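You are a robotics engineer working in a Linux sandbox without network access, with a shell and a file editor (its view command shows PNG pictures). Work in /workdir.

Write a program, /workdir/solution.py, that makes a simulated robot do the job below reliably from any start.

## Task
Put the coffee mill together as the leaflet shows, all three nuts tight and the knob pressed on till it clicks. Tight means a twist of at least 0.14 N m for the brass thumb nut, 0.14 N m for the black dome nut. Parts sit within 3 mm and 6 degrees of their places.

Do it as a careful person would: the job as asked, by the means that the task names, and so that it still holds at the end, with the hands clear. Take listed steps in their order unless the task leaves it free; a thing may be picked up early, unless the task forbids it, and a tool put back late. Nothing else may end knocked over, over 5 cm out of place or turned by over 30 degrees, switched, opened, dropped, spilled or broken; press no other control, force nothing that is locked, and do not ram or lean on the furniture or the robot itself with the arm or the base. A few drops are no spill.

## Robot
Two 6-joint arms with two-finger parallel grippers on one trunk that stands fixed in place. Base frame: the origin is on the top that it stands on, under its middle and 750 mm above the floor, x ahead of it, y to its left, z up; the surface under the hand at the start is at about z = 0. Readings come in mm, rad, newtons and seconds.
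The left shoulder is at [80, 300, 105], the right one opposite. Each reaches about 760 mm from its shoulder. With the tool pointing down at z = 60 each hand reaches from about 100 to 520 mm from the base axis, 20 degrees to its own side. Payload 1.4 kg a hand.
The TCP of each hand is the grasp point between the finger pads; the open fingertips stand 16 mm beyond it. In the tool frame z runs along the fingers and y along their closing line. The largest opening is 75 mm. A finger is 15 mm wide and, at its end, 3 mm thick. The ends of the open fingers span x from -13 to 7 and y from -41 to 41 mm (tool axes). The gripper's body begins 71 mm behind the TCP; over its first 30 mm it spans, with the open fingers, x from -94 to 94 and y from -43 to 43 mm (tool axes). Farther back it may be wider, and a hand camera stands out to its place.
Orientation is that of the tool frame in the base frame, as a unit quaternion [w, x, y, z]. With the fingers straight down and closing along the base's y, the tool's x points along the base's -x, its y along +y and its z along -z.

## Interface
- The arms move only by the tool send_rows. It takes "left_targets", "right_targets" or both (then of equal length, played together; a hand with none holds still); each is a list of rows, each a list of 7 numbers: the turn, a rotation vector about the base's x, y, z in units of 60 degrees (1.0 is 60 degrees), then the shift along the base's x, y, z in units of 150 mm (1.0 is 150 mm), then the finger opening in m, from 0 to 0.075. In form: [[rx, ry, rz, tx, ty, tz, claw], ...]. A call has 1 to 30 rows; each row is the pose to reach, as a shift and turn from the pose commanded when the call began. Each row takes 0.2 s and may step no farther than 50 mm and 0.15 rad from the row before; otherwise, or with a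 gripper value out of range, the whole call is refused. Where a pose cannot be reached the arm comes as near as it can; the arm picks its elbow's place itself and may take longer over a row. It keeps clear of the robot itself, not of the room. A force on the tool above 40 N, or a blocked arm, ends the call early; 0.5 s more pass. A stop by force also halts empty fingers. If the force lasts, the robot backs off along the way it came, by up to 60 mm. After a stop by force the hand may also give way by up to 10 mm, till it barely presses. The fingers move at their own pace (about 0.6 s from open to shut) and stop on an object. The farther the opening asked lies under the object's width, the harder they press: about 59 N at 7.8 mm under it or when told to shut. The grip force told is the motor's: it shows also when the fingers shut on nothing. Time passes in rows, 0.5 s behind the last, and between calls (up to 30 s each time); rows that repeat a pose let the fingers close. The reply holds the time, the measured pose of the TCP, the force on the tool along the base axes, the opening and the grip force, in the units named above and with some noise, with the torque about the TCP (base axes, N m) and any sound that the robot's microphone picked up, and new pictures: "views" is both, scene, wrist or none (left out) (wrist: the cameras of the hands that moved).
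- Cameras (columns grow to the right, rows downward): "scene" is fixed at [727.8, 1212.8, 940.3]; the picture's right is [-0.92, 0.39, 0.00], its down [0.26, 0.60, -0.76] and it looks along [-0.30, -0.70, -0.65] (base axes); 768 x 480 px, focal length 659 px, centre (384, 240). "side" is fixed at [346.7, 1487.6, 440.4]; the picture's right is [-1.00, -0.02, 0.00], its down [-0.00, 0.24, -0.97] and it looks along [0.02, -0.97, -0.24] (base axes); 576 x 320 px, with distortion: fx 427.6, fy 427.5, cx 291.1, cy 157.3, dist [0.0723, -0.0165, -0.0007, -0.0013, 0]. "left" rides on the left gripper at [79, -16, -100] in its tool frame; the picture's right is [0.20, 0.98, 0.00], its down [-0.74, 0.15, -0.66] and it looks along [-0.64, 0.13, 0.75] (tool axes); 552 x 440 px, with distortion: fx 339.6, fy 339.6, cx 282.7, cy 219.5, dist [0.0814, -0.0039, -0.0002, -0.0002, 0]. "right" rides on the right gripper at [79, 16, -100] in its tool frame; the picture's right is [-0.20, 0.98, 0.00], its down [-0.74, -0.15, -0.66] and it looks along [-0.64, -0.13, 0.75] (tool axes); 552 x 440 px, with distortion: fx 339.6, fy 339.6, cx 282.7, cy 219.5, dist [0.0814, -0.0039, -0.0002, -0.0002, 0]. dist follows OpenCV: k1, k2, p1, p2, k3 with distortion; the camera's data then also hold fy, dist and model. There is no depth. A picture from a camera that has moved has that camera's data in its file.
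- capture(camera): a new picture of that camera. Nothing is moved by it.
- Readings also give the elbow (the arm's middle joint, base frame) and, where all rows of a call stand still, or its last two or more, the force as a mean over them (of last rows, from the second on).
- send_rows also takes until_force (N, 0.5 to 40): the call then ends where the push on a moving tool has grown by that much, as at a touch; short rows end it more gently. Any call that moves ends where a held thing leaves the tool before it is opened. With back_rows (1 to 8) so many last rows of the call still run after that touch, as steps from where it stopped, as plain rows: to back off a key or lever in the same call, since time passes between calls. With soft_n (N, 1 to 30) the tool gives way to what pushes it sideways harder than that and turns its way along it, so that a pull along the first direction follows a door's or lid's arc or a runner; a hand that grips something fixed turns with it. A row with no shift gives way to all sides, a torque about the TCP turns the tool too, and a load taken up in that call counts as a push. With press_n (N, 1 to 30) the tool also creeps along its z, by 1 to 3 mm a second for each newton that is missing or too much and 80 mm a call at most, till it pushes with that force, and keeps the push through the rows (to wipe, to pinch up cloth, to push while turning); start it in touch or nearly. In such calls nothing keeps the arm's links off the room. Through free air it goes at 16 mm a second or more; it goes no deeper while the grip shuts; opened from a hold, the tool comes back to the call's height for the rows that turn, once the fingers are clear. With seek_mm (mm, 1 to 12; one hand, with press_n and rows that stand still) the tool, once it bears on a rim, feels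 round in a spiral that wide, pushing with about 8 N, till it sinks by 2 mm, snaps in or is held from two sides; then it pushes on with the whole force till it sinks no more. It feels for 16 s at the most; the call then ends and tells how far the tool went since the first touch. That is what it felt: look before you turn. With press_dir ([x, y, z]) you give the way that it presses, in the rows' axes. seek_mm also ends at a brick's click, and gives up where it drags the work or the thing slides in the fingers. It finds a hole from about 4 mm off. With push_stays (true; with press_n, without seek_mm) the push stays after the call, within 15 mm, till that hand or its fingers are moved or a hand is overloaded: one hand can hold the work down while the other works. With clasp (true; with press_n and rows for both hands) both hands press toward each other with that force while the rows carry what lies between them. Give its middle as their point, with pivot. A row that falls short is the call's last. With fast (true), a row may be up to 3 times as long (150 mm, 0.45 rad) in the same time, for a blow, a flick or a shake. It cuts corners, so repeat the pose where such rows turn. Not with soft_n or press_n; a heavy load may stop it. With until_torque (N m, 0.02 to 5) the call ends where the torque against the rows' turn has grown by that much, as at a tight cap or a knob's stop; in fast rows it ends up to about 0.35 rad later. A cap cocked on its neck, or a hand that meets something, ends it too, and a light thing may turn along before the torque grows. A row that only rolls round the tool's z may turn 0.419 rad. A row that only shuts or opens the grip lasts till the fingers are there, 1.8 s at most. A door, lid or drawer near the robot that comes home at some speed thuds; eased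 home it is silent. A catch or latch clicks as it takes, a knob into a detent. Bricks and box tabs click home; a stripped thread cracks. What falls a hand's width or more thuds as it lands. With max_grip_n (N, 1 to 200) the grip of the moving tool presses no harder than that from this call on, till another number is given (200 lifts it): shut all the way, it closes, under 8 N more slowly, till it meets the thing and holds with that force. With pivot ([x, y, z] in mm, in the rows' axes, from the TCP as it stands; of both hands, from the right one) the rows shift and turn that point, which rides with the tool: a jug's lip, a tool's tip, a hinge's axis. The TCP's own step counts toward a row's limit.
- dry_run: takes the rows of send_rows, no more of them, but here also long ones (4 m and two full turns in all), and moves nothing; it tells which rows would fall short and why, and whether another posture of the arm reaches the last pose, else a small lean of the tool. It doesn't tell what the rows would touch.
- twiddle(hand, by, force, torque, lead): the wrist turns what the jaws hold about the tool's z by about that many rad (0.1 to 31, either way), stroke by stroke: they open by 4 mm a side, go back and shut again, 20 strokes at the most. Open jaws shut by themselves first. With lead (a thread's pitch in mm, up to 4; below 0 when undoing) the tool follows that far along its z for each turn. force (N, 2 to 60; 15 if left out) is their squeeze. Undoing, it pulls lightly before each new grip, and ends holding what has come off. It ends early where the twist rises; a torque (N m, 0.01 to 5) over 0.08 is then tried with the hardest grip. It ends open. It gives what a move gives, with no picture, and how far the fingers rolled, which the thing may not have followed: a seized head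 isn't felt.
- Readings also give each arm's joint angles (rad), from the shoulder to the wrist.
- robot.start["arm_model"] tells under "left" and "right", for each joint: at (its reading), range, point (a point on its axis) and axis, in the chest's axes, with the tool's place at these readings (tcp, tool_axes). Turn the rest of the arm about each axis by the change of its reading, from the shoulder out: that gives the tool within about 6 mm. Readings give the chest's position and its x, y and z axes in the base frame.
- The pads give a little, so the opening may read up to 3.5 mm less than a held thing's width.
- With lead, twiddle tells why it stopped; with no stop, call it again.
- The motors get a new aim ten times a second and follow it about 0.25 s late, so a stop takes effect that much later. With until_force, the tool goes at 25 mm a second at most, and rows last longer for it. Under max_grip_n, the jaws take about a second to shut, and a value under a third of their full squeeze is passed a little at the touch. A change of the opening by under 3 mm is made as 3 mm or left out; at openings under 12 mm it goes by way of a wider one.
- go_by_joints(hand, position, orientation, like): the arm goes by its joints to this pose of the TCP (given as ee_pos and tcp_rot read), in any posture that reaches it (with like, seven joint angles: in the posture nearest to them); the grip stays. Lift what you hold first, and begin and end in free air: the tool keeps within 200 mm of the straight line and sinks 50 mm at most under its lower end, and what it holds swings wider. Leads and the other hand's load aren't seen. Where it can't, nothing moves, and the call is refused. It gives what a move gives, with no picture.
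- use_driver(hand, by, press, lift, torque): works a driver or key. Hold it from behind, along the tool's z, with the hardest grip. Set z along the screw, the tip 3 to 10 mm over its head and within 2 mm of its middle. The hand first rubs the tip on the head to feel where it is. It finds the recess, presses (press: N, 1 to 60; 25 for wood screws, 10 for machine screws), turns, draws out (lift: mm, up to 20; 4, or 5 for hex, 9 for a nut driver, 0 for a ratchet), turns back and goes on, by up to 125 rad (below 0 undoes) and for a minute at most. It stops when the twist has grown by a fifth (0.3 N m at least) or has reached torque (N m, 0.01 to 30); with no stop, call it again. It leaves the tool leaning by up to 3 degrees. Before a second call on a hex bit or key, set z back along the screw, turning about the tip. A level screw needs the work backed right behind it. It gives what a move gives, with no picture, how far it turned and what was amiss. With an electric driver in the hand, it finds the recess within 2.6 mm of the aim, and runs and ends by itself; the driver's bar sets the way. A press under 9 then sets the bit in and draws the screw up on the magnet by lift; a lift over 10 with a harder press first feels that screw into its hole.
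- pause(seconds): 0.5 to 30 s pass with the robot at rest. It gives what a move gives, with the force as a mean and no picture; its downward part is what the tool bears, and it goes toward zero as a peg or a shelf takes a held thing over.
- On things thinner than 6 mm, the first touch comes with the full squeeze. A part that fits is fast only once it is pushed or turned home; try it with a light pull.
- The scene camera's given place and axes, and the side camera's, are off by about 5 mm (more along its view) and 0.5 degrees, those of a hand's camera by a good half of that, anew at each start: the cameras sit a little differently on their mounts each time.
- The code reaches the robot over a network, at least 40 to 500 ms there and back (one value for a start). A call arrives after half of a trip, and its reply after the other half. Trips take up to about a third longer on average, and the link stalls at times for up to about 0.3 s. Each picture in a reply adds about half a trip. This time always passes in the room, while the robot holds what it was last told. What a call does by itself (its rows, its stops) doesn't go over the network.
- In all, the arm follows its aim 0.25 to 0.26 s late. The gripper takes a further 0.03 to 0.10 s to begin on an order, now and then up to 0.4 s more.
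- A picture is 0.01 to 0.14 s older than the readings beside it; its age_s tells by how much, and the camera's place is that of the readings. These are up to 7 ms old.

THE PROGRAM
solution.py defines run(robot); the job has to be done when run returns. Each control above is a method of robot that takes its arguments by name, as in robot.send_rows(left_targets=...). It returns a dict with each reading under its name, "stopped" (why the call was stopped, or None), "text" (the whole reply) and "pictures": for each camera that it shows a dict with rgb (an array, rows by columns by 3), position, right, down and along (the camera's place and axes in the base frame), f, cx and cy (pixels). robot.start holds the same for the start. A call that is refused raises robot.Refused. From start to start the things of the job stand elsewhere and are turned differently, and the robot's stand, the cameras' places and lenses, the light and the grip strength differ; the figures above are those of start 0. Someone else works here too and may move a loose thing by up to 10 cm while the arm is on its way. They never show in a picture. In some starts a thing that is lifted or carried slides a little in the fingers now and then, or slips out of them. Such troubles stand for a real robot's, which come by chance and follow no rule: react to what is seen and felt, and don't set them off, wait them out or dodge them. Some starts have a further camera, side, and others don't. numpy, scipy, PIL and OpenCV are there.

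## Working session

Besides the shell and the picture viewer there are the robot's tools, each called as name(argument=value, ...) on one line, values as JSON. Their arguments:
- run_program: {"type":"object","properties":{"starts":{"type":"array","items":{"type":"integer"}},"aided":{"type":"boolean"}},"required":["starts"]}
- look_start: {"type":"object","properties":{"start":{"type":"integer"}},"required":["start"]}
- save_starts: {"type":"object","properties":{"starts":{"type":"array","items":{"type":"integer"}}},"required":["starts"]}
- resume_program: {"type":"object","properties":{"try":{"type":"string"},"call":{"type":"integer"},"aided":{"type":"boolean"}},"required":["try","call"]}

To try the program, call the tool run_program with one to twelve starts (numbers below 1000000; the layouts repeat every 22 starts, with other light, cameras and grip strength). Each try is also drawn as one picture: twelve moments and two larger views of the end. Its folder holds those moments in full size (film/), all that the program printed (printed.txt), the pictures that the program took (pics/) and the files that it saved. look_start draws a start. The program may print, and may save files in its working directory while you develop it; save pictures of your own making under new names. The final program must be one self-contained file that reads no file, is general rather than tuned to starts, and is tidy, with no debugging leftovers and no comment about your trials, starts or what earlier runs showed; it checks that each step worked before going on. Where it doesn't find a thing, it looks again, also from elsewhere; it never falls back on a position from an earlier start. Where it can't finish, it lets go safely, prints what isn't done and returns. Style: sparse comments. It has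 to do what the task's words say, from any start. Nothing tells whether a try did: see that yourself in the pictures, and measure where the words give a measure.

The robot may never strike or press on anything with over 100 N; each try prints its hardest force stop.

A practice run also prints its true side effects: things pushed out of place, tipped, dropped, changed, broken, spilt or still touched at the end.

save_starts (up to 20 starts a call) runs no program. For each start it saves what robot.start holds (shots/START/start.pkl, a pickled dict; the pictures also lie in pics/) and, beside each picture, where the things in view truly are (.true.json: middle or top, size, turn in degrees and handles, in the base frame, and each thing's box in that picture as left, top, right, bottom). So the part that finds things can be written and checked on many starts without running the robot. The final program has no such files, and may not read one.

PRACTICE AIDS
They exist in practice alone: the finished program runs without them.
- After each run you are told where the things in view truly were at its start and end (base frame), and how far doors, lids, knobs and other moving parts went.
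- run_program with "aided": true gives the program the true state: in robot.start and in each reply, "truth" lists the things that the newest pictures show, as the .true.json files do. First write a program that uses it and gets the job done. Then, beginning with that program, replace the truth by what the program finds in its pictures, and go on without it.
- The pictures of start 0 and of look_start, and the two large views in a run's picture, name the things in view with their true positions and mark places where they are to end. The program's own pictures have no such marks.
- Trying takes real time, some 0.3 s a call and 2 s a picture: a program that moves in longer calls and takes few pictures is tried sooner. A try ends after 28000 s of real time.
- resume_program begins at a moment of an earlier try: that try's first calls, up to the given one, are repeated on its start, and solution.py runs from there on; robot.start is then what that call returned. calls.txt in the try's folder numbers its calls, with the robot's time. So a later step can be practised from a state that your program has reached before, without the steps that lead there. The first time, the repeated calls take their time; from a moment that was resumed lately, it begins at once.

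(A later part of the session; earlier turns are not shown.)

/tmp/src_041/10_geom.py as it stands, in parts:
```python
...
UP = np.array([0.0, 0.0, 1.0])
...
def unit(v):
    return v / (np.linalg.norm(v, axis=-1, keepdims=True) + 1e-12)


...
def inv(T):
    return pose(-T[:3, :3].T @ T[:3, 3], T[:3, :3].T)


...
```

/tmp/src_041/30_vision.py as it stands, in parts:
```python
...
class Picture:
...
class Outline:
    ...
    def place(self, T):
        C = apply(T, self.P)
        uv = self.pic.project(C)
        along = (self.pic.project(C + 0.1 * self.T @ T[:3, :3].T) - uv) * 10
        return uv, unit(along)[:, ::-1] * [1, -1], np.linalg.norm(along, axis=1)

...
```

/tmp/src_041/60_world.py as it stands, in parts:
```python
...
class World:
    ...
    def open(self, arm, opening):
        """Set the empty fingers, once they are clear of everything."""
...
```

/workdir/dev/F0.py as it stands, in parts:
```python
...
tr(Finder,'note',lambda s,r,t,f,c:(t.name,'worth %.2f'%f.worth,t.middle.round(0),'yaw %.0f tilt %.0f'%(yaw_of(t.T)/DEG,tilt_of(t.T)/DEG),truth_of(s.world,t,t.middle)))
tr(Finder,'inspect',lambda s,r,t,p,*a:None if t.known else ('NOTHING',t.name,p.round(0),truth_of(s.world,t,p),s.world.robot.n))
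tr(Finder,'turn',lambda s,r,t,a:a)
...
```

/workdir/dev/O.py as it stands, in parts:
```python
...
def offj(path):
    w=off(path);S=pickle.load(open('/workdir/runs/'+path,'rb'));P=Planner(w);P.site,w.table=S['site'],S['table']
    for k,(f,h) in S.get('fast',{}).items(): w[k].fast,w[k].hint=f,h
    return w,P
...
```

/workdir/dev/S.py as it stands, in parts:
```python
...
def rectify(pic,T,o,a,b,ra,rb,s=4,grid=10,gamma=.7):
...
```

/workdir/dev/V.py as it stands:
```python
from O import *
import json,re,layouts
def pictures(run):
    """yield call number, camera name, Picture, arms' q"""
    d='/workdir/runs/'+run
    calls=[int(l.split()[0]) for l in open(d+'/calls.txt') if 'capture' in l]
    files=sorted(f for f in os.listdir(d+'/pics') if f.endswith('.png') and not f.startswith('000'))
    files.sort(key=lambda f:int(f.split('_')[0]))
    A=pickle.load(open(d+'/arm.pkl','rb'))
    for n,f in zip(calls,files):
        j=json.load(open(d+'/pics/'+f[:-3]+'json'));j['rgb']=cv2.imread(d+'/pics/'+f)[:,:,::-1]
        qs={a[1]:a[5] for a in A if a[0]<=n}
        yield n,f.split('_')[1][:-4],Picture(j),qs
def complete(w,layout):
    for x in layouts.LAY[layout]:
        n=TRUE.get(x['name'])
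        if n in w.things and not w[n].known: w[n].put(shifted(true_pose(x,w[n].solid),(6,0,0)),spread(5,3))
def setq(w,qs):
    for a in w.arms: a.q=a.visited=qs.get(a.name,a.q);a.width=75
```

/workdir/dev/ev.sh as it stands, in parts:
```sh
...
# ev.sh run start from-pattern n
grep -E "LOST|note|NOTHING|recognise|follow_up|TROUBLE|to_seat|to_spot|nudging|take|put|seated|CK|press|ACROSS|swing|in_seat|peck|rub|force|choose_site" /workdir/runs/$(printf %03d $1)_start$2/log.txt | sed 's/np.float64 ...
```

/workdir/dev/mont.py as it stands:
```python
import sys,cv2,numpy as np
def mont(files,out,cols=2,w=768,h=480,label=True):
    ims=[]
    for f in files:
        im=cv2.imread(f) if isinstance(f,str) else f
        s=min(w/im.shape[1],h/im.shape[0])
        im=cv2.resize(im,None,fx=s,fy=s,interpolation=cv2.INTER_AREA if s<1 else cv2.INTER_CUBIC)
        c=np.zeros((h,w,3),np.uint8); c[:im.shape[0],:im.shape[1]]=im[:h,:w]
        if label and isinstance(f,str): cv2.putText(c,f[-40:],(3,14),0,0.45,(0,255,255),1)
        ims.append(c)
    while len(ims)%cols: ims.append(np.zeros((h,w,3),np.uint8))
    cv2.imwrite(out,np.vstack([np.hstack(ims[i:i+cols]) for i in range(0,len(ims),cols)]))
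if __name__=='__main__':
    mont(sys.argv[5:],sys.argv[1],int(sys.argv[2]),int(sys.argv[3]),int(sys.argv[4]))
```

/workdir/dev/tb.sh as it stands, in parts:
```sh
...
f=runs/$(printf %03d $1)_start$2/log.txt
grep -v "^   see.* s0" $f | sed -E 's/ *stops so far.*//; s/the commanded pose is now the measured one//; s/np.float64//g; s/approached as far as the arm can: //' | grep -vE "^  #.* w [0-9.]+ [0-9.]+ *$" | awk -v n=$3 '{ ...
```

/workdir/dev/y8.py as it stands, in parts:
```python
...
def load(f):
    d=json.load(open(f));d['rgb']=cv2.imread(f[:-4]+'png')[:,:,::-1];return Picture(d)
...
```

```bash
cd /workdir; sed -i 's/lambda s,r,t,p,\*a:None if t.known/lambda s,r,t,p,*a,**k:None if t.known/' dev/F0.py; sed -n '/CK crank/,$p' runs/041_start335/log.txt | grep -v "^   see.* s0" | grep -v "inspect ?" | sed -E 's/approached as far as the arm can: //; s/np.float64//g; s/array//g' | cut -c1-260 | head -75
```

```text
== CK crank call 936 t 1739.0 real 2742
  to_seat none dome
  to_spot dome right w21 lean18 q[ 2.33  0.21  2.08  0.93 -0.27  1.  ] to 421/-85/-135 tilt0
  take (False, 'dome', 45.0, 'level 45.9/2.5', 'call', 949, 't', 1761.2, None)
  to_seat none dome
  to_spot none dome
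  nudging ('dome', '384/-105/-1', 'right', 0, 'lean', 18.00000000000001, ([-65.31, -61.18,  14.78]), ([ 61.82, -35.69,   0.  ]))
  lose ('LOST', 'dome', ([-14., -87.,  10.]))
  note ('dome', 'worth 0.49', ([-15., -69.,  10.]), 'yaw -3 tilt 0', None)
  to_seat none dome
  to_spot none dome
  lose ('LOST', 'dome', ([-15., -69.,  10.]))
!! TROUBLE Stuck('the dome is out of reach') call 2104 work advance advance fit_nut insert fetch rearrange
  note ('dome', 'worth 0.80', ([-14., -69.,  10.]), 'yaw 1 tilt 0', None)
  to_seat none dome
  to_spot dome right w21 lean42 q[ 2.07 -0.55  2.74  0.17 -0.31 -0.4 ] to 305/-78/-15 tilt0
  #2126 send t2018 n4 r [-34.0, -61.9, 65.8] F [0.4, -1.0, 0.9] T [-0.02, 0.02, -0.02] w 41.5 0.0  right hand out of reach, row 3 (row 3: the arm would meet the robot's body; short by 7.0 mm and 0.0 rad)
  #2129 send t2020 n11 r [-33.7, -61.4, 65.5] F [-1.1, -0.3, 1.0] T [-0.02, -0.02, -0.09] w 41.5 0.0  right hand out of reach, row 2 (row 2: the arm would meet the robot's body; short by 4.0 mm and 0.0 rad)
  #2132 send t2022 n2 r [-33.4, -61.7, 63.9] F [-1.5, 0.9, 0.3] T [-0.02, 0.02, -0.04] w 41.5 0.1  right hand out of reach, row 1 (row 1: the arm would meet the robot's body; short by 10.0 mm and 0.017 rad)
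  take (False, 'dome', 41.5, 'level 72.9/2.5', 'call', 2136, 't', 2028.6, None)
  to_seat none dome
  to_spot dome right w21 lean36 q[ 2.51 -0.14  2.62  0.48 -0.62  1.7 ] to 421/-85/119 tilt0
   see#2145 dome FAILED 0.37 p0.98 [-4.4  0.1  4.4  0.1 -0.9 -0.6]
   see#2145 dome FAILED 0.39 p0.98 [-4.3 -0.   4.7 -0.2 -1.4 -1.4]
  #2156 send t2069 n4 r [-57.3, -52.5, 41.6] F [2.46, -5.4, 25.36] T [-0.28, 0.24, 0.02] w 24.8 0.1 stopped in row 1 (right hand): the force on the tool passed its limit at 59 N (the readings are from after the stop); the commanded pose is now the measured one
  take (False, 'dome', 41.5, 'level 48.2/2.5', 'call', 2159, 't', 2074.3, None)
  to_seat none dome
  to_spot dome right w21 lean48 q[ 2.27 -0.44  2.71  0.19 -0.64 -0.77] to 550/-60/-30 tilt0
   see#2343 dome FAILED 0.22 p1.00 [-9.1  4.1  1.4  0.1  0.2  1.1]
  take (False, 'dome', 45.6, 'level 37.0/2.5', 'call', 2343, 't', 2124.9, None)
  to_seat none dome
  to_spot none dome
  nudging ('dome', '367/-104/1', 'right', 0, 'lean', 39.0, ([-53.64, -39.2 ,  13.06]), ([ 55.97, -55.97,   0.  ]))
  lose ('LOST', 'dome', ([ -5., -86.,  10.]))
  note ('dome', 'worth 0.84', ([ -4., -65.,  10.]), 'yaw -0 tilt 0', None)
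  to_seat none dome
  to_spot none dome
  nudging ('dome', '370/-99/0', 'right', 0, 'lean', 24.000000000000004, ([-37.17, -70.35,  14.49]), ([144.75,   0.  ,   0.  ]))
  lose ('LOST', 'dome', ([ 68., -65.,  10.]))
  note ('dome', 'worth 0.52', ([  3., -56.,  10.]), 'yaw 2 tilt 0', None)
  to_seat none dome
  to_spot none dome
  nudging ('dome', '360/-99/1', 'right', 0, 'lean', 33.0, ([-21.57, -63.37,  13.74]), ([136.23,   0.  ,   0.  ]))
  lose ('LOST', 'dome', ([ 71., -56.,  10.]))
  note ('dome', 'worth 0.58', ([ 29., -45.,  10.]), 'yaw -1 tilt 0', None)
  to_seat none dome
  to_spot none dome
  lose ('LOST', 'dome', ([ 29., -45.,  10.]))
!! TROUBLE Stuck('the dome is out of reach') call 2406 work advance advance fit_nut insert fetch rearrange
  recognise ('dome', (0.44), 2410)
  recognise ('dome', (0.11), 2413)
  note ('dome', 'worth 0.43', ([ 26., -45.,  10.]), 'yaw 1 tilt 0', None)
  to_seat none dome
  to_spot none dome
  lose ('LOST', 'dome', ([ 26., -45.,  10.]))
!! TROUBLE Stuck('the dome is out of reach') call 2417 work advance advance fit_nut insert fetch rearrange
  note ('dome', 'worth 0.50', ([ 28., -45.,  10.]), 'yaw 4 tilt 0', None)
  to_seat none dome
  to_spot none dome
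  lose ('LOST', 'dome', ([ 28., -45.,  10.]))
!! TROUBLE Stuck('the dome is out of reach') call 2421 work advance advance fit_nut insert fetch rearrange
  recognise ('dome', (0.44), 2425)
  note ('dome', 'worth 0.65', ([ 27., -44.,  10.]), 'yaw -3 tilt 0', None)
   see#2431 dome FAILED 0.48 p1.00 [ 1.8  0.5 -0.  -0.   0.   0. ]
  follow_up (0, [], 2431, 'real 4344')
  to_seat none dome
  to_spot none dome
  lose ('LOST', 'dome', ([ 27., -44.,  10.]))
!! TROUBLE Stuck('the dome is out of reach') call 2431 work advance advance fit_nut insert fetch rearrange
  recognise ('dome', (0.28), 2435)
  recognise ('dome', (0.29), 2438)
  recognise ('dome', (0.21), 2440)
  recognise ('dome', (0.1), 2442)
  note ('dome', 'worth 0.71', ([ 27., -46.,  10.]), 'yaw 3 tilt 0', None)
  to_seat none dome
```

```bash
cd /workdir; ls runs/041_start335 runs/041_start335/film | head -50; grep -v "^   see.* s0" runs/041_start335/log.txt | sed -n '/CK crank/,/nudging/p' | cut -c1-200; sed -n '/CK crank/,/nudging/p' runs/041_start335/log.txt | grep see | cut -c1-150; cat dev/O.py | head -60; cat dev/pv.py
```

```text
runs/041_start335:
arm.pkl
calls.txt
ck_body.pkl
ck_crank.pkl
ck_drawer.pkl
ck_hopper.pkl
ck_lid.pkl
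ck_nut1.pkl
ck_nut2.pkl
ck_ring.pkl
ck_spindle.pkl
ck_survey.pkl
ck_wheel.pkl
film
film.png
log.txt
o
pics
printed.txt
solution.py
start.pkl

runs/041_start335/film:
00_0s.png
01_73s.png
02_164s.png
03_256s.png
04_402s.png
05_623s.png
06_972s.png
07_1197s.png
08_1483s.png
09_1822s.png
10_2365s.png
11_2841s.png
== CK crank call 936 t 1739.0 real 2742
  to_seat none dome
  to_spot dome right w21 lean18 q[ 2.33  0.21  2.08  0.93 -0.27  1.  ] to 421/-85/-135 tilt0
  take (False, 'dome', 45.0, 'level 45.9/2.5', 'call', 949, 't', 1761.2, None)
  to_seat none dome
  to_spot none dome
  nudging ('dome', '384/-105/-1', 'right', 0, 'lean', 18.00000000000001, array([-65.31, -61.18,  14.78]), array([ 61.82, -35.69,   0.  ]))
   see#949 dome s0.58 p1.00 inn [-9.8 -0.3  2.4 -0.4  0.7  0.4] MOVED
from S import *
os.makedirs('/tmp/off',exist_ok=True);os.chdir('/tmp/off')
exec(open('/workdir/dev/H.py').read())
P_=print
class Fake:
    Refused=Exception
    def __init__(s,start): s.start=start
    def dry_run(s,**k): return {'text':''}
def off(path):
    path='/workdir/runs/'+path
    st=pickle.load(open(os.path.dirname(path)+'/start.pkl','rb'));return restore(Fake(st),path)
def offj(path):
    w=off(path);S=pickle.load(open('/workdir/runs/'+path,'rb'));P=Planner(w);P.site,w.table=S['site'],S['table']
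    for k,(f,h) in S.get('fast',{}).items(): w[k].fast,w[k].hint=f,h
    return w,P
def why(w,P,t):
    import collections
    for arm in w.arms:
        way=[t.T,lifted(t.T,P.rise(t))];cost=P.ease(arm,t,[way])[0];C=collections.Counter()
        for g in np.flatnonzero(np.isfinite(cost)):
            G,op=P.tools[t.kind][g],P.holds[t.kind][g].opening
            path=[arm.solve(T@G,.03) for T in [way[0],lifted(way[0],15),way[1]]]
            if any(q is None for q in path): C['ik']+=1;continue
            base=w.room(arm,path,op,None,[],-2,True)
            each={n:w.room(arm,path,op,None,[(o.solid,o.T)],-2,True) for n,o in w.things.items() if o.known and o is not t}
            n=min(each,key=each.get)
            C[('base',int(base//5*5)) if base<.5 else (n,int(each[n]//5*5)) if each[n]<.5 else 'self' if w.room(arm,path[:2],op,None,[(t.solid,way[0])],-2,True)<-.5 else 'ok']+=1
        print(arm.name,np.isfinite(cost).sum(),dict(C))
from V import *
from mont import mont
run=sys.argv[1];a,b=int(sys.argv[2]),int(sys.argv[3]);k=int(sys.argv[4]) if len(sys.argv)>4 else 6
ims=[]
for n,c,pic,qs in pictures(run):
    if a<=n<=b and len(ims)<k:
        im=np.ascontiguousarray((255*(pic.rgb[:,:,::-1]/255.)**.75).astype('uint8')[::(-1 if c!='scene' else 1),::(-1 if c!='scene' else 1)]);cv2.putText(im,str(n),(5,20),0,.7,(0,255,255),2);ims.append(im)
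mont(ims,'/workdir/view/a.png',min(3,len(ims)),520,410)
```

View /workdir/runs/041_start335/film/00_0s.png

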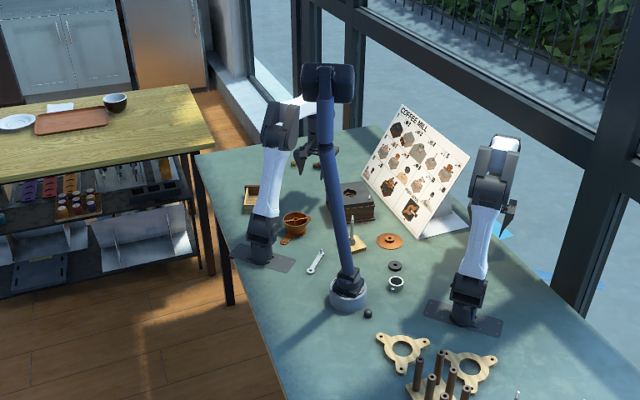

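```bash
cd /workdir/dev; python pv.py 041_start335 945 2160 6
```

```text
(no output)
```

View /workdir/view/a.png

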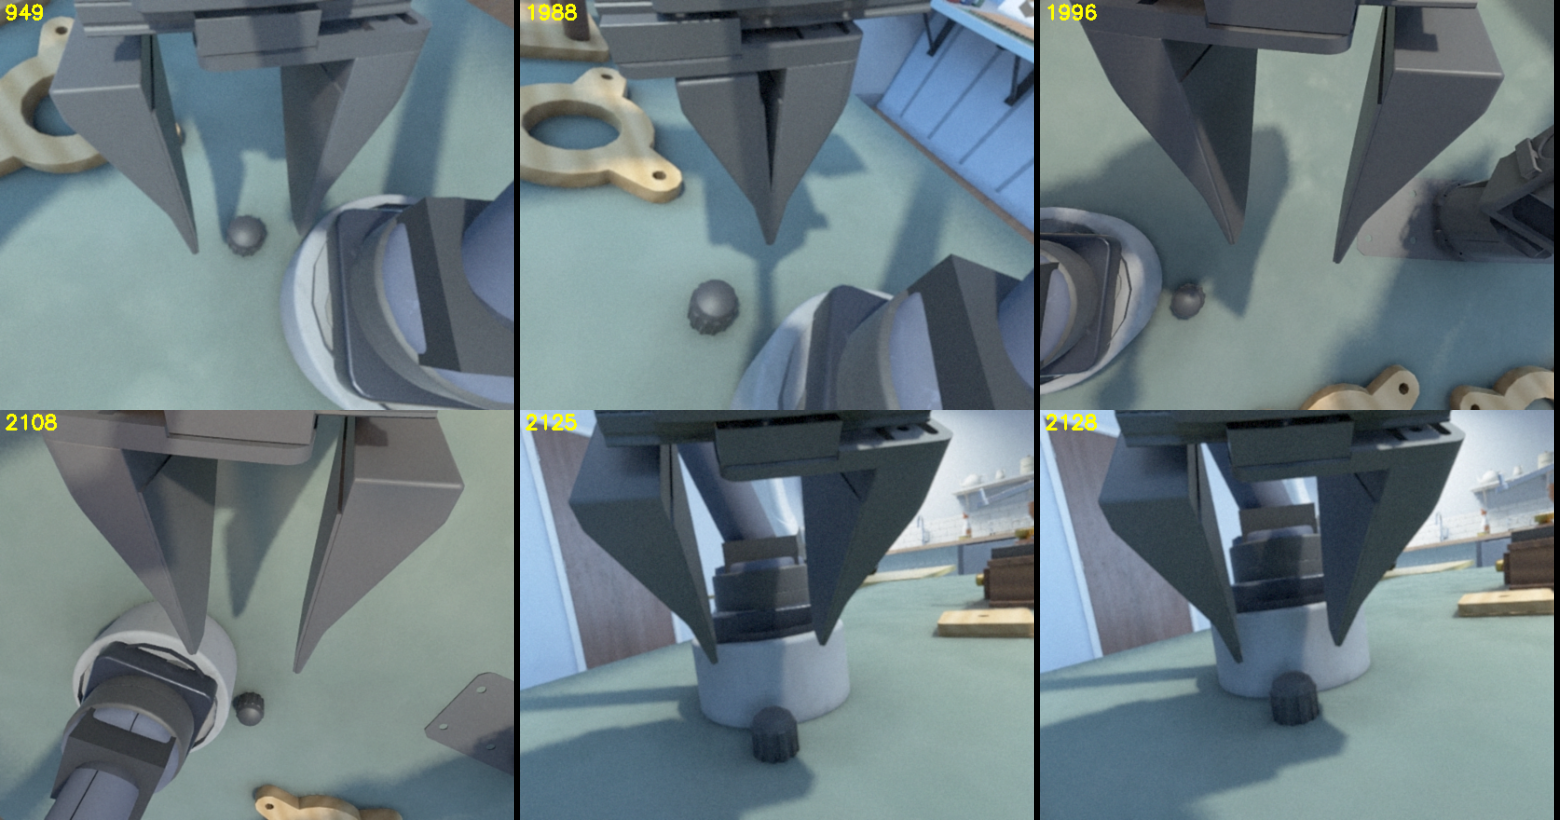

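```bash
cd /workdir; cat src/30_vision.py; cat src/70_search.py | head -80; cat dev/S.py dev/mont.py; ls shots | head -50
```

```text
# ---------------------------------------------------------------- pictures

FAINT = 0.018
TINT_SPREAD = vec(0.025, 0.13, 0.25)


class Picture:
    def __init__(self, data):
        self.rgb = np.ascontiguousarray(data["rgb"])
        self.size = self.rgb.shape[1::-1]
        self.focal = vec(data["f"], data.get("fy", data["f"]))
        self.centre = vec(data["cx"], data["cy"])
        self.dist = np.array(data.get("dist", np.zeros(5)), float)
        u, _, v = np.linalg.svd(np.array([data["right"], data["down"], data["along"]], float).T)
        self.given = pose(data["position"], u @ v)

    @property
    @functools.lru_cache(1)
    def tone(self):
        return cv2.GaussianBlur(np.log(self.rgb.astype(np.float32) + 24), (0, 0), 0.6)

    @property
    @functools.lru_cache(1)
    def tints(self):
        """How green, warm and bright each pixel is."""
        r, g, b = np.moveaxis(self.tone, 2, 0)
        return np.dstack([g - (r + b) / 2, r - b, (r + g + b) / 3]) / TINT_SPREAD.astype(np.float32)

    def project(self, P):
        x = P[..., :2] / np.maximum(P[..., 2:], 1.0)
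        r2 = np.minimum(np.sum(x * x, -1, keepdims=True), 2.0)
        return x * (1 + r2 * (self.dist[0] + r2 * self.dist[1])) * self.focal + self.centre

    def rays(self, uv):
        x = y = (np.asarray(uv, float) - self.centre) / self.focal
        for _ in range(4):
            r2 = np.sum(x * x, -1, keepdims=True)
            x = y / (1 + r2 * (self.dist[0] + r2 * self.dist[1]))
        return unit(np.concatenate([x, np.ones_like(x[..., :1])], -1))

    def within(self, uv, margin=3):
        return np.all((uv > margin) & (uv < np.array(self.size) - 1 - margin), -1)

    def sample(self, image, uv):
        grid = uv.reshape(len(uv), -1, 2).astype(np.float32)
        out = cv2.remap(image, grid, None, cv2.INTER_LINEAR, borderMode=cv2.BORDER_REPLICATE)
        return out.reshape(uv.shape[:-1] + image.shape[2:])

    @functools.lru_cache(1)
    def edges(self):
        """For each of 12 directions, how clearly each pixel is on an edge of that direction (0 to 127)."""
        gx, gy = (cv2.Sobel(self.tone, -1, i, 1 - i, scale=1 / 8) for i in (1, 0))
        xx, yy, xy = (cv2.GaussianBlur((a * b).mean(2), (0, 0), 0.6) for a, b in ((gx, gx), (gy, gy), (gx, gy)))
        power, angle = np.hypot(xx - yy, 2 * xy), 0.5 * np.arctan2(2 * xy, xx - yy)
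        crest = np.minimum(power / (cv2.dilate(power, np.ones((3, 3))) + 1e-9), 1)
        strength = 127 * power / (power + FAINT ** 2) * crest
        return [np.rint(strength * np.exp(-(wrap(angle - k * PI / 12, PI) / 0.27) ** 2)).astype(np.uint8)
                for k in range(12)]

    @functools.lru_cache(5)
    def edge_maps(self, slack):
        """For each direction, how much nearer a pixel is to an edge of that direction than to others."""
        disc = cv2.getStructuringElement(cv2.MORPH_ELLIPSE, (2 * slack + 1,) * 2)
        near = np.array([cv2.GaussianBlur(cv2.dilate(m, disc), (0, 0), 0.4 + 0.5 * slack) for m in self.edges()])
        return near.view(np.int8) - np.rint(0.8 * near.mean(0)).astype(np.int8)


class Outline:
    """The visible edge points of a solid that lies at pose T in a picture's camera axes."""

    def __init__(self, pic, solid, T, screens=(), most=500):
        k, rim = solid.outline(inv(T)[:3, 3])
        self.pic, self.P, self.T = pic, solid.P[k], solid.T[k]
        uv, _, scale = self.place(T)
        weight = solid.length[k] * scale * np.where(rim, 1.0, 0.6)
        self.whole = weight.sum()
        C = apply(T, self.P)
        keep = np.flatnonzero(pic.within(uv) & (C[:, 2] > 20) & (scale > 0.15 * pic.focal[0] / C[:, 2]))
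        for other, at, grow in screens:
            back = inv(at)
            keep = keep[~other.hides(apply(back, C[keep]), back[:3, 3], grow)]
        skip = max(1, -(-len(keep) // most))
        keep = keep[::skip]
        self.index, self.P, self.T, self.weight = k[keep], self.P[keep], self.T[keep], weight[keep] * skip
        self.shown = self.weight.sum()

    def place(self, T):
        C = apply(T, self.P)
        uv = self.pic.project(C)
        along = (self.pic.project(C + 0.1 * self.T @ T[:3, :3].T) - uv) * 10
        return uv, unit(along)[:, ::-1] * [1, -1], np.linalg.norm(along, axis=1)

    def slide(self, T, reach, slack):
        """How well the outline meets edges for every shift of up to `reach` pixels."""
        uv, normal, _ = self.place(T)
        maps = self.pic.edge_maps(slack)
        bins = np.round(np.arctan2(normal[:, 1], normal[:, 0]) * 12 / PI).astype(int) % 12
        n, (w, h) = 2 * reach + 1, self.pic.size
        score = np.zeros((n, n), np.float32)
        for (u, v), b, weight in zip(np.round(uv).astype(int) - reach, bins, self.weight):
            u0, v0, u1, v1 = max(u, 0), max(v, 0), min(u + n, w), min(v + n, h)
            if u1 > u0 and v1 > v0:
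                score[v0 - v:v1 - v, u0 - u:u1 - u] += maps[b, v0:v1, u0:u1] * np.float32(weight)
        return score / max(127 * self.shown, 1e-6)

    def edges_near(self, uv, normal, reach):
        """Offsets and strengths of the edges that cross each point's normal."""
        s = np.arange(-reach - 1, reach + 1.01, 0.5)
        side = normal[:, ::-1] * [1, -1]
        lines = [self.pic.sample(self.pic.tone, (uv + side * t)[:, None] + normal[:, None] * s[:, None])
                 for t in (-1.5, 0, 1.5)]
        line = sum(lines) / 3
        g = np.sqrt(np.mean((line[:, 2:] - line[:, :-2]) ** 2, 2))
        askew = np.sqrt(np.mean((lines[2] - lines[0]) ** 2, 2))[:, 2:-2] / 3
        a, b, c = g[:, :-2], g[:, 1:-1], g[:, 2:]
        peak = (b >= a) & (b > c)
        offset = s[2:-2] + 0.25 * (a - c) / np.minimum(a - 2 * b + c, -1e-9) * peak
        return offset, peak * b ** 2 / (b ** 2 + FAINT ** 2) * np.exp(-(askew / (0.45 * b + 0.004)) ** 2)

    def equations(self, T, width):
        """Jacobian, offsets and weights of the points against their best edges."""
        uv, normal, _ = self.place(T)
        offset, strength = self.edges_near(uv, normal, math.ceil(2.5 * width))
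        liking = strength * np.exp(-0.5 * (offset / width) ** 2)
        best = liking.argmax(1)[:, None]
        offset, liking = (np.take_along_axis(a, best, 1)[:, 0] for a in (offset, liking))
        C = apply(T, self.P)
        g = np.stack([np.sum((self.pic.project(C + 0.05 * a) - uv) * normal, 1) * 20 for a in T[:3, :3].T], 1)
        return np.hstack([g, np.cross(self.P, g)]), offset, liking


class Fit:
    """A solid's pose in camera axes, refined on the edges from a start pose under a prior."""

    def __init__(self, pic, solid, start, prior, cov, screens=(), widths=(4, 2.5, 1.5, 1.0)):
        self.solid, self.focal = solid, pic.focal[0]
        self.T, self.score, self.shown, self.part, self.info = start, 0.0, 0.0, 0.0, np.zeros((6, 6))
        self.surprise = 0.0
        stiff = np.linalg.inv(cov)
        for n, width in enumerate(widths):
            if n % 2 == 0:
                self.outline = line = Outline(pic, solid, self.T, screens)
                if len(line.P) < 6:
                    return
            for _ in range(3):
                J, offset, liking = line.equations(self.T, width)
                w = line.weight * liking / (liking + 0.15) / (12 * (0.4 * width) ** 2)
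                self.info, pull = J.T @ (J * w[:, None]), J.T @ (w * offset)
                d = np.linalg.solve(self.info + stiff, pull + stiff @ twist(self.T, prior))
                self.T, self.pull = step(self.T, d), pull - self.info @ d
        self.score = float(line.weight @ liking / line.shown)
        self.shown, self.part = line.shown, min(1.0, line.shown / line.whole)
        d = twist(prior, self.T)
        self.surprise = float(d @ stiff @ d)

    def blunted(self):
        """The fit's information and pull, allowing for the flaws of model and lens."""
        centre, shape = self.outline.P.mean(0), np.cov(self.outline.P.T)
        middle = apply(self.T, centre)
        far, ray, rough = norm(middle), self.T[:3, :3].T @ unit(middle), self.solid.rough
        sizes, axes = np.linalg.eigh(np.trace(shape) * np.eye(3) - shape)
        sizes = 2 * np.sqrt(np.abs(sizes)) + 1
        flaws = 0.002 + (0.15 + 0.2 * far / self.focal) / sizes * np.sqrt(sizes[1] / sizes) + rough / 4 * DEG
        cov = spread(0.08 + 0.25 * far / self.focal + rough, 0)
        cov[:3, :3] += np.outer(ray, ray) * (far * flaws[1]) ** 2
        cov[3:, 3:] = axes * flaws ** 2 @ axes.T
        cov = about(centre, cov)
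        cov[5, 5] += 1e3 * (self.solid.turns == 0)
        soften = np.linalg.inv(np.eye(6) + self.info @ cov)
        info = soften @ self.info
        return (info + info.T) / 2, soften @ self.pull


def peaks(score, count, apart=3):
    top = score >= cv2.dilate(score, np.ones((2 * apart + 1,) * 2))
    v, u = np.nonzero(top)
    order = np.argsort(-score[v, u])[:count]
    return [(score[v[i], u[i]], vec(u[i], v[i]) - len(score) // 2) for i in order]


def locate(pic, solid, T, cov, screens, rng):
    """The best fit of a solid that is expected at T, with this covariance; None where it is out of sight."""
    middle = apply(T, solid.middle)
    if middle[2] < 20:
        return None
    screens = [(other, at, grow) for other, at, grow in screens if overlaps(solid, T, other, at)]
    line = Outline(pic, solid, T, screens, 200)
    if len(line.P) < 8 or line.shown < 0.12 * line.whole:
        return None
    P = line.P[::max(1, len(line.P) // 20)]
    uv = pic.project(apply(T, P))
    J = np.stack([(pic.project(apply(step(T, 1e-3 * a), P)) - uv) * 1e3 for a in np.eye(6)], 2)
    H = J.mean(0)
    S = H @ cov @ H.T + np.eye(2)
    gain = cov @ H.T @ np.linalg.inv(S)
    rest = cov - gain @ H @ cov
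    blur = math.sqrt(np.einsum("nij,jk,nik->", J, rest, J) / len(P))
    reach = min(70, math.ceil(3 * math.sqrt(np.linalg.eigvalsh(S)[1])))
    values, axes = np.linalg.eigh(rest)
    starts = []
    for k in range(min(24, 1 + int(max(blur - 2, 0) ** 2))):
        d = axes @ (np.sqrt(np.maximum(values, 0)) * rng.normal(size=6)) * (k > 0)
        line = Outline(pic, solid, step(T, d), screens, 150) if k else line
        for score, shift in peaks(line.slide(step(T, d), reach, 1 if blur < 1.5 else 2), 3):
            starts.append((score - 0.006 * shift @ np.linalg.solve(S, shift), step(T, d + gain @ shift)))
    starts.sort(key=lambda s: -s[0])
    starts = [T] + [start for score, start in starts[:4] if score > 0.7 * starts[0][0]]
    widths = (4, 2.5, 1.5, 1.0) if blur > 1.5 else (2.5, 1.5, 1.2, 1.0)
    fits = [f for f in (Fit(pic, solid, start, T, cov, screens, widths) for start in starts) if f.shown]
    return max(fits, key=lambda f: f.score - 0.004 * f.surprise, default=None)


def overlaps(solid, T, other, at):
    a, b = apply(T, solid.middle), apply(at, other.middle)
    if norm(b) - other.radius > norm(a) + solid.radius:
        return False
    span = sum(math.asin(min(1, r / norm(c))) if r < norm(c) else PI for r, c in ((solid.radius, a), (other.radius, b)))
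    return math.acos(min(1, max(-1, unit(a) @ unit(b)))) < span


# ---------------------------------------------------------------- finding things

GLARE = (-0.09, 0.03, 0.35)
TINTS = {  # how much greener, warmer and brighter than the table round it a thing looks
    "body": [(-0.08, 0.05, -0.15), (-0.07, 0.2, -0.55)],
    "drawer": [(-0.03, 0.48, 0.05), (-0.05, 0.35, -0.5)], "hopper": [(-0.11, 0.8, -0.7), (-0.09, 0.5, -0.4)],
    "lid": [(-0.08, 0.7, -0.3), (-0.06, 0.45, 0.2), GLARE], "block": [(-0.03, 0.36, 0.22)],
    "spindle": [(-0.04, 0.05, -0.3), GLARE], "crank": [(-0.08, 0, 0), GLARE], "ring": [(-0.05, 0, -0.2), GLARE],
    "wheel": [(-0.08, 0.02, -0.25)], "knob": [(-0.11, 0.34, -0.52)], "dome": [(-0.07, 0, -0.5)],
    "nut": [(0.09, 0.55, -0.15), (0, 0.3, 0.3), GLARE]}
GREEN = 2.0
DRAWINGS = [(-162, 217), (-40, 42), (115, 48)]
BLANKS = [(-175, 258), (-100, 258), (-110, 170), (-105, 45), (25, 45), (-90, 75), (60, 45), (185, 25), (180, 80)]


class View:
    """A picture of a hand's camera or the scene camera, with where the robot was when it was taken."""

    def __init__(self, world, pic, arm=None):
        self.world, self.pic, self.arm, then = world, pic, arm, arm and arm.camera()
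        self.source = (lambda: then) if arm else world.scene.value
        self.rigid = world.hands(self.camera, arm)
        self.robot = np.zeros(pic.size[::-1], np.uint8)
        columns = [(*a.base[:2, 3], z, 42) for a in world.arms for z in (0, 50, 100)]
        columns += [(0, 0, z, MAST) for z in (0, 40)] + [(*p, 25) for p in np.linspace(*MAST_LINE, 20)]
        for plate in (rounded(38, 103, 5) + a.base[:2, 3] - (5, 0) for a in world.arms):
            self.cover(self.robot, apply(inv(self.camera), np.c_[plate, np.zeros(len(plate))]))
        for *p, radius in np.vstack([columns] + [outer_balls(a, a.q, a.width) for a in world.arms if a is not arm]):
            C = apply(inv(self.camera), p)
            if C[2] > 1.5 * radius:
                cv2.circle(self.robot, pic.project(C).astype(int).tolist(), int(radius * pic.focal[0] / C[2]), 1, -1)

    @property
    def camera(self):
        return self.source().T

    def screens(self, thing):
        return self.rigid + [(t.solid, inv(self.camera) @ t.T, 1.0) for t in self.world.things.values()
                             if t.known and not t.on(thing)]

    def cover(self, mask, P):
        if np.any(P[:, 2] > 25):
            cv2.fillConvexPoly(mask, cv2.convexHull(self.pic.project(P[P[:, 2] > 25]).astype(np.int32)), 1)

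    def bare(self, thing):
        """Which pixels show neither the robot nor anything known."""
        taken = self.robot.copy()
        for solid, T, _ in self.screens(thing):
            self.cover(taken, apply(T, solid.shell))
        return 1 - cv2.dilate(taken, np.ones((3, 3)))

    def spots(self, thing, bare, centre, reach, count):
        """Places within reach of a centre where the table has a patch of a thing's size and tint."""
        solid = thing.solid
        size = min(solid.hi[:2] - solid.lo[:2]) / 2
        fine = math.ceil(size / 15)
        n = math.ceil((reach + 2.5 * size) / (size / 4))
        ticks = (np.arange(-n * fine, n * fine) + 0.5) * size / 4 / fine
        level = np.full((len(ticks),) * 2, min(solid.middle[2] * 1.2, 1.3 * size))
        P = np.dstack([*np.meshgrid(centre[0] + ticks, centre[1] + ticks), level])
        C = apply(inv(self.camera), P)
        uv = self.pic.project(C)
        valid = self.pic.within(uv) & (C[..., 2] > 50) & (self.pic.sample(bare, uv) > 0)
        if valid.sum() < 10:
            return []
        patch = self.pic.sample(self.pic.tints, uv)
        green = np.percentile(patch[valid, 0], 75)
        patch[~valid] = np.median(patch[valid & (np.abs(patch[..., 0] - green) <= 1)], 0)
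        patch, P = (cv2.resize(a, (2 * n, 2 * n), interpolation=cv2.INTER_AREA) for a in (patch, P))
        table = cv2.medianBlur(np.clip(patch * 8 + (128, 128, 0), 0, 255).astype(np.uint8), 21) / 8 - (16, 16, 0)
        change = cv2.GaussianBlur(patch - table, (0, 0), 2)
        scores = []
        for tint in TINTS[thing.kind] / TINT_SPREAD:
            along = change @ unit(tint)
            aside = np.linalg.norm(change - along[..., None] * unit(tint), axis=2)
            scores.append(np.tanh(along / norm(tint)) - 0.5 * aside / norm(tint))
        score = np.max(scores, 0) - 0.2 * np.maximum(0.6 * green - table[..., 0], 0)
        score[np.linalg.norm(P[..., :2] - centre[:2], axis=2) > reach] = -1
        return [P[int(v) + n, int(u) + n, :2] for value, (u, v) in peaks(score, count, 4) if value > 0.1]

import glob as _g,pickle,time,sys,os
for _f in sorted(_g.glob('/workdir/src/*.py')): exec(compile(open(_f).read(),_f,'exec'))
np.set_printoptions(precision=2,suppress=True,linewidth=200)
from mont import mont
def draw(pic,items,zoom=2,crop=None,gamma=.7,flip=True,label=None):
    im=(255*(pic.rgb[:,:,::-1]/255.)**gamma).astype('uint8');pts=[]
    for solid,T,*scr in items:
        o=Outline(pic,solid,T,scr[0] if scr else (),most=2000);pts.append(o.place(T)[0])
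    P=np.vstack(pts) if pts else np.zeros((0,2))
    if crop is None: crop=(0,0,*pic.size)
    elif isinstance(crop,int):
        if not len(P): return np.zeros((50,50,3),'uint8')
        lo=np.maximum(P.min(0)-crop,0).astype(int);hi=(P.max(0)+crop).astype(int);crop=(*lo,*hi)
    im=im[crop[1]:crop[3],crop[0]:crop[2]]
    if zoom>20: zoom=zoom/max(im.shape[:2])
    im=cv2.resize(im,None,fx=zoom,fy=zoom,interpolation=cv2.INTER_CUBIC)
    for k,p in enumerate(pts):
        for u,v in (p-crop[:2]+.5)*zoom-.5: cv2.circle(im,(int(round(u)),int(round(v))),0,[(0,0,255),(0,255,0),(255,0,255),(0,255,255),(255,255,0)][k%5],-1)
    im=im[::-1,::-1].copy() if flip else im
    if label: cv2.putText(im,str(label),(3,14),0,.5,(0,255,255),1)
    return im
def rectify(pic,T,o,a,b,ra,rb,s=4,grid=10,gamma=.7):
    A,B=np.meshgrid(np.arange(ra[0],ra[1],1/s),np.arange(rb[1],rb[0],-1/s))
    uv=pic.project(apply(T,vec(*o)+A[...,None]*vec(*a)+B[...,None]*vec(*b))).astype(np.float32)
    im=cv2.remap((255*(pic.rgb[:,:,::-1]/255.)**gamma).astype('uint8'),uv,None,cv2.INTER_CUBIC)
    for x in range(int(np.ceil(ra[0]/grid))*grid,int(ra[1]),grid):
        for y in range(int(np.ceil(rb[0]/grid))*grid,int(rb[1])+1,grid):
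            cv2.drawMarker(im,(int((x-ra[0])*s),int((rb[1]-y)*s)),(0,0,255) if x and y else (0,255,0),0,3)
        if x%(2*grid)==0: cv2.putText(im,str(x),(int((x-ra[0])*s)-8,im.shape[0]-3),0,.33,(0,255,255))
    for y in range(int(np.ceil(rb[0]/grid))*grid,int(rb[1])+1,grid): cv2.putText(im,str(y),(0,int((rb[1]-y)*s)+3),0,.33,(0,255,255))
    return im
def coarse(pic,solid,T,cov,screens=(),reach=45,n=4,rolls=(0,)):
    c=apply(T,solid.middle);uv=pic.project(c);c0=[]
    for a in rolls:
        T1=turned(T,unit(c)*a,c);o=Outline(pic,solid,T1,screens,200)
        for s,d in peaks(o.slide(T1,reach,2),n):
            c0.append((s,turned(T1,np.cross(unit(c),pic.rays(uv+d)),np.zeros(3))))
    c0.sort(key=lambda x:-x[0])
    return max((Fit(pic,solid,T1,T1,cov,screens) for s,T1 in c0[:n]),key=lambda f:f.score)
def boot(pic,solid,T,screens=(),n=30,mm=9,deg=3,seed=0,reach=60):
    rng=np.random.default_rng(seed);c=apply(T,solid.middle);uv=pic.project(c);c0=[]
    for k in range(n):
        T1=turned(T,rng.normal(size=3)*deg*DEG*(k>0),c);T1=shifted(T1,unit(c)*rng.normal()*mm*(k>0));o=Outline(pic,solid,T1,screens,200)
        if len(o.P)<6: continue
        for s,d in peaks(o.slide(T1,reach,3),2):
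            c0.append((s,turned(T1,np.cross(unit(c),pic.rays(uv+d)),np.zeros(3))))
    c0.sort(key=lambda x:-x[0])
    return max((Fit(pic,solid,T1,T1,spread(8,5),screens,(6,4,2.5,1.5,1)) for s,T1 in c0[:6]),key=lambda f:f.score)
def dims_fit(make,D,free,views,cov,iters=4,widths=None,sd=2.):
    """views: dicts with pic,T,prior,screens. Refines D[free] and the poses together."""
    for it in range(iters):
        width=widths[it] if widths else max(1,3*.6**it)
        sol=make(D);E0=np.vstack([p.edges() for p in sol.pieces_for(D)]) if hasattr(sol,'pieces_for') else np.vstack([p.edges() for p in sol.pieces])
        row,t=sol.source;pts=lambda E:E[row,0]+(E[row,1]-E[row,0])*t[:,None]
        dP=np.stack([(pts(np.vstack([p.edges() for p in make({**D,k:D[k]+.01},True)]))-pts(E0))/.01 for k in free],2)
        n=len(free);Hh=np.eye(n)/sd**2;b=np.zeros(n);keep=[]
        for v in views:
            c=v.get('cov',cov);f=Fit(v['pic'],sol,v['T'],v['prior'],c,v.get('screens',()),(width*1.5,width));v['T']=f.T;v['score']=f.score;v['fit']=f
            if f.shown==0: continue
            o=f.outline;J,off,lk=o.equations(f.T,width);w=o.weight*lk/(lk+.15)/(12*(.4*width)**2)
            K=np.einsum('ij,ijk->ik',J[:,:3],dP[o.index]);st=np.linalg.inv(c)
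            A=np.linalg.inv(J.T@(J*w[:,None])+st);Bm=J.T@(K*w[:,None]);g=J.T@(w*off)+st@twist(f.T,v['prior'])
            Hh+=K.T@(K*w[:,None])-Bm.T@A@Bm;b+=K.T@(w*off)-Bm.T@A@g
        d=np.linalg.solve(Hh,b);s=np.sqrt(np.diag(np.linalg.inv(Hh)))
        for k,x in zip(free,d): D[k]+=x
    print(' '.join('%s=%.2f(%.2f)'%(k,D[k],x) for k,x in zip(free,s)));print('scores',np.array([v['score'] for v in views]))
    return make(D)
import sys,cv2,numpy as np
def mont(files,out,cols=2,w=768,h=480,label=True):
    ims=[]
    for f in files:
        im=cv2.imread(f) if isinstance(f,str) else f
        s=min(w/im.shape[1],h/im.shape[0])
        im=cv2.resize(im,None,fx=s,fy=s,interpolation=cv2.INTER_AREA if s<1 else cv2.INTER_CUBIC)
        c=np.zeros((h,w,3),np.uint8); c[:im.shape[0],:im.shape[1]]=im[:h,:w]
        if label and isinstance(f,str): cv2.putText(c,f[-40:],(3,14),0,0.45,(0,255,255),1)
        ims.append(c)
    while len(ims)%cols: ims.append(np.zeros((h,w,3),np.uint8))
    cv2.imwrite(out,np.vstack([np.hstack(ims[i:i+cols]) for i in range(0,len(ims),cols)]))
if __name__=='__main__':
    mont(sys.argv[5:],sys.argv[1],int(sys.argv[2]),int(sys.argv[3]),int(sys.argv[4]))
0
1
10
11
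12
13
14
15
16
17
18
19
2
20
21
22
23
24
25
26
27
28
29
3
30
31
32
33
34
35
36
37
38
39
4
5
6
7
8
9
```

```bash
cd /workdir/dev; cat > q1.py <<'EOF'
from V import *
ims=[]
for run in ('041_start335','041_start332'):
    w,P=offj(run+'/ck_survey.pkl')
    print(w.left.base[:3,3],w.right.base[:3,3],w.left.lo,w.left.hi)
    for n,c,pic,qs in pictures(run):
        if c=='scene':
            print(n,w.scene.T[:3,3])
            T=inv(w.scene.T);e=w.scene.T[:3,3]
            ims.append(rectify(pic,T,(0,0,0),(1,0,0),(0,0,1),(-260,120),(-40,660),1.4,20));break
st=pickle.load(open('/workdir/shots/0/start.pkl','rb'))
pic=Picture(st['pictures']['side']);ims.append(rectify(pic,inv(pic.given),(0,0,0),(1,0,0),(0,0,1),(-260,120),(-40,660),1.4,20))
mont(ims,'/workdir/view/a.png',3,540,990)
EOF
python q1.py
```

```text
[ 60. 300. 105.] [  60. -300.  105.] [-3.02 -1.54  0.36 -1.54 -1.54 -2.06] [2.58 2.06 3.05 1.54 1.54 2.06]
7 [-1041.7   -389.48  1046.17]
[ 60. 300. 105.] [  60. -300.  105.] [-3.02 -1.54  0.36 -1.54 -1.54 -2.06] [2.58 2.06 3.05 1.54 1.54 2.06]
7 [ 309.96 1055.07  943.61]
```

View /workdir/view/a.png

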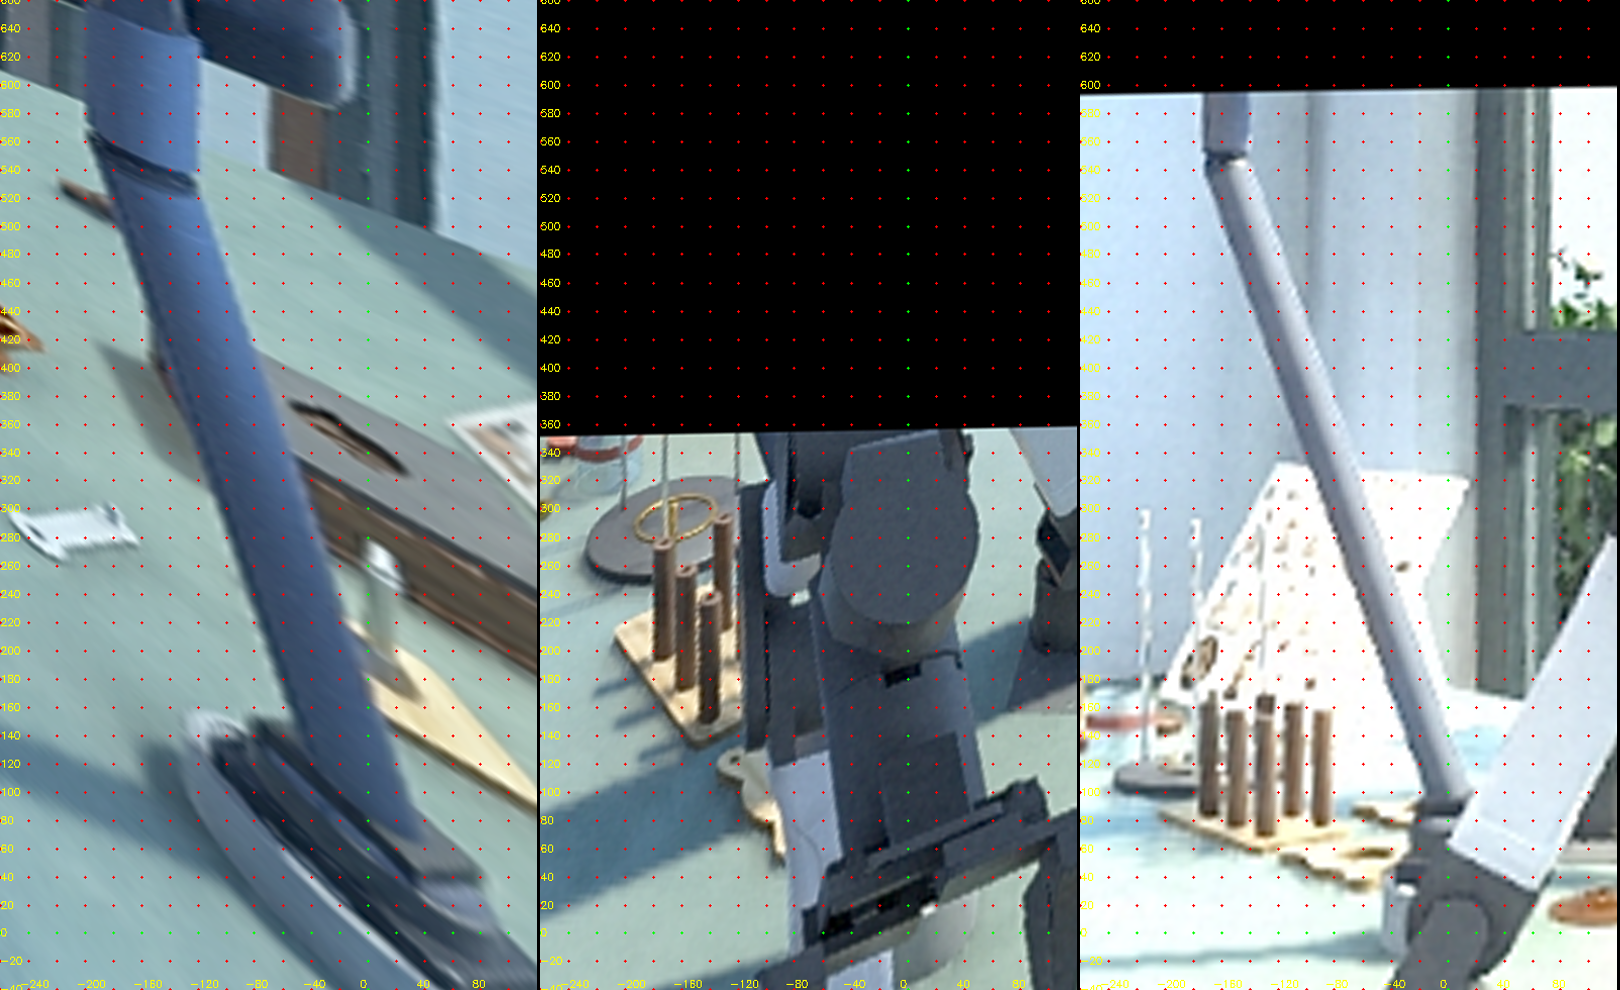

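```bash
cd /workdir/dev; cat > q2.py <<'EOF'
from V import *
ims=[]
w,P=offj('041_start335/ck_crank.pkl')
for n,c,pic,qs in pictures('041_start335'):
    if n in (2125,2128,1996,2108,949,1988) or 2140<n<2160:
        setq(w,qs);a=w.left if c=='left' else w.right
        C=a.place(a.q)@a.mount.T;e=C[:3,3];print(n,c,e)
        if n in(1996,2108): ims.append(rectify(pic,inv(C),(0,0,38),(1,0,0),(0,1,0),(-90,90),(-90,90),2.8,10))
        elif n in (2125,2128,2145):
            side=unit(np.cross(-e*(1,1,0),UP));ims.append(rectify(pic,inv(C),(0,0,0),side,(0,0,1),(-90,90),(-30,150),2.8,10))
mont(ims,'/workdir/view/a.png',3,510,510)
EOF
python q2.py
```

```text
949 right [  6.62 -75.52 184.61]
1988 right [ 24.02 -69.5  151.42]
1996 left [ 28.97 -97.96 252.75]
2108 left [150.34 -12.67 201.84]
2125 right [ -30.47 -205.72   84.29]
2128 right [ -32.69 -204.18   67.45]
2145 right [ -3.65 -71.12 191.36]
2147 right [  51.57 -117.85  128.19]
2150 right [ -5.71 -73.52 169.11]
2152 right [-12.19 -70.28 156.08]
```

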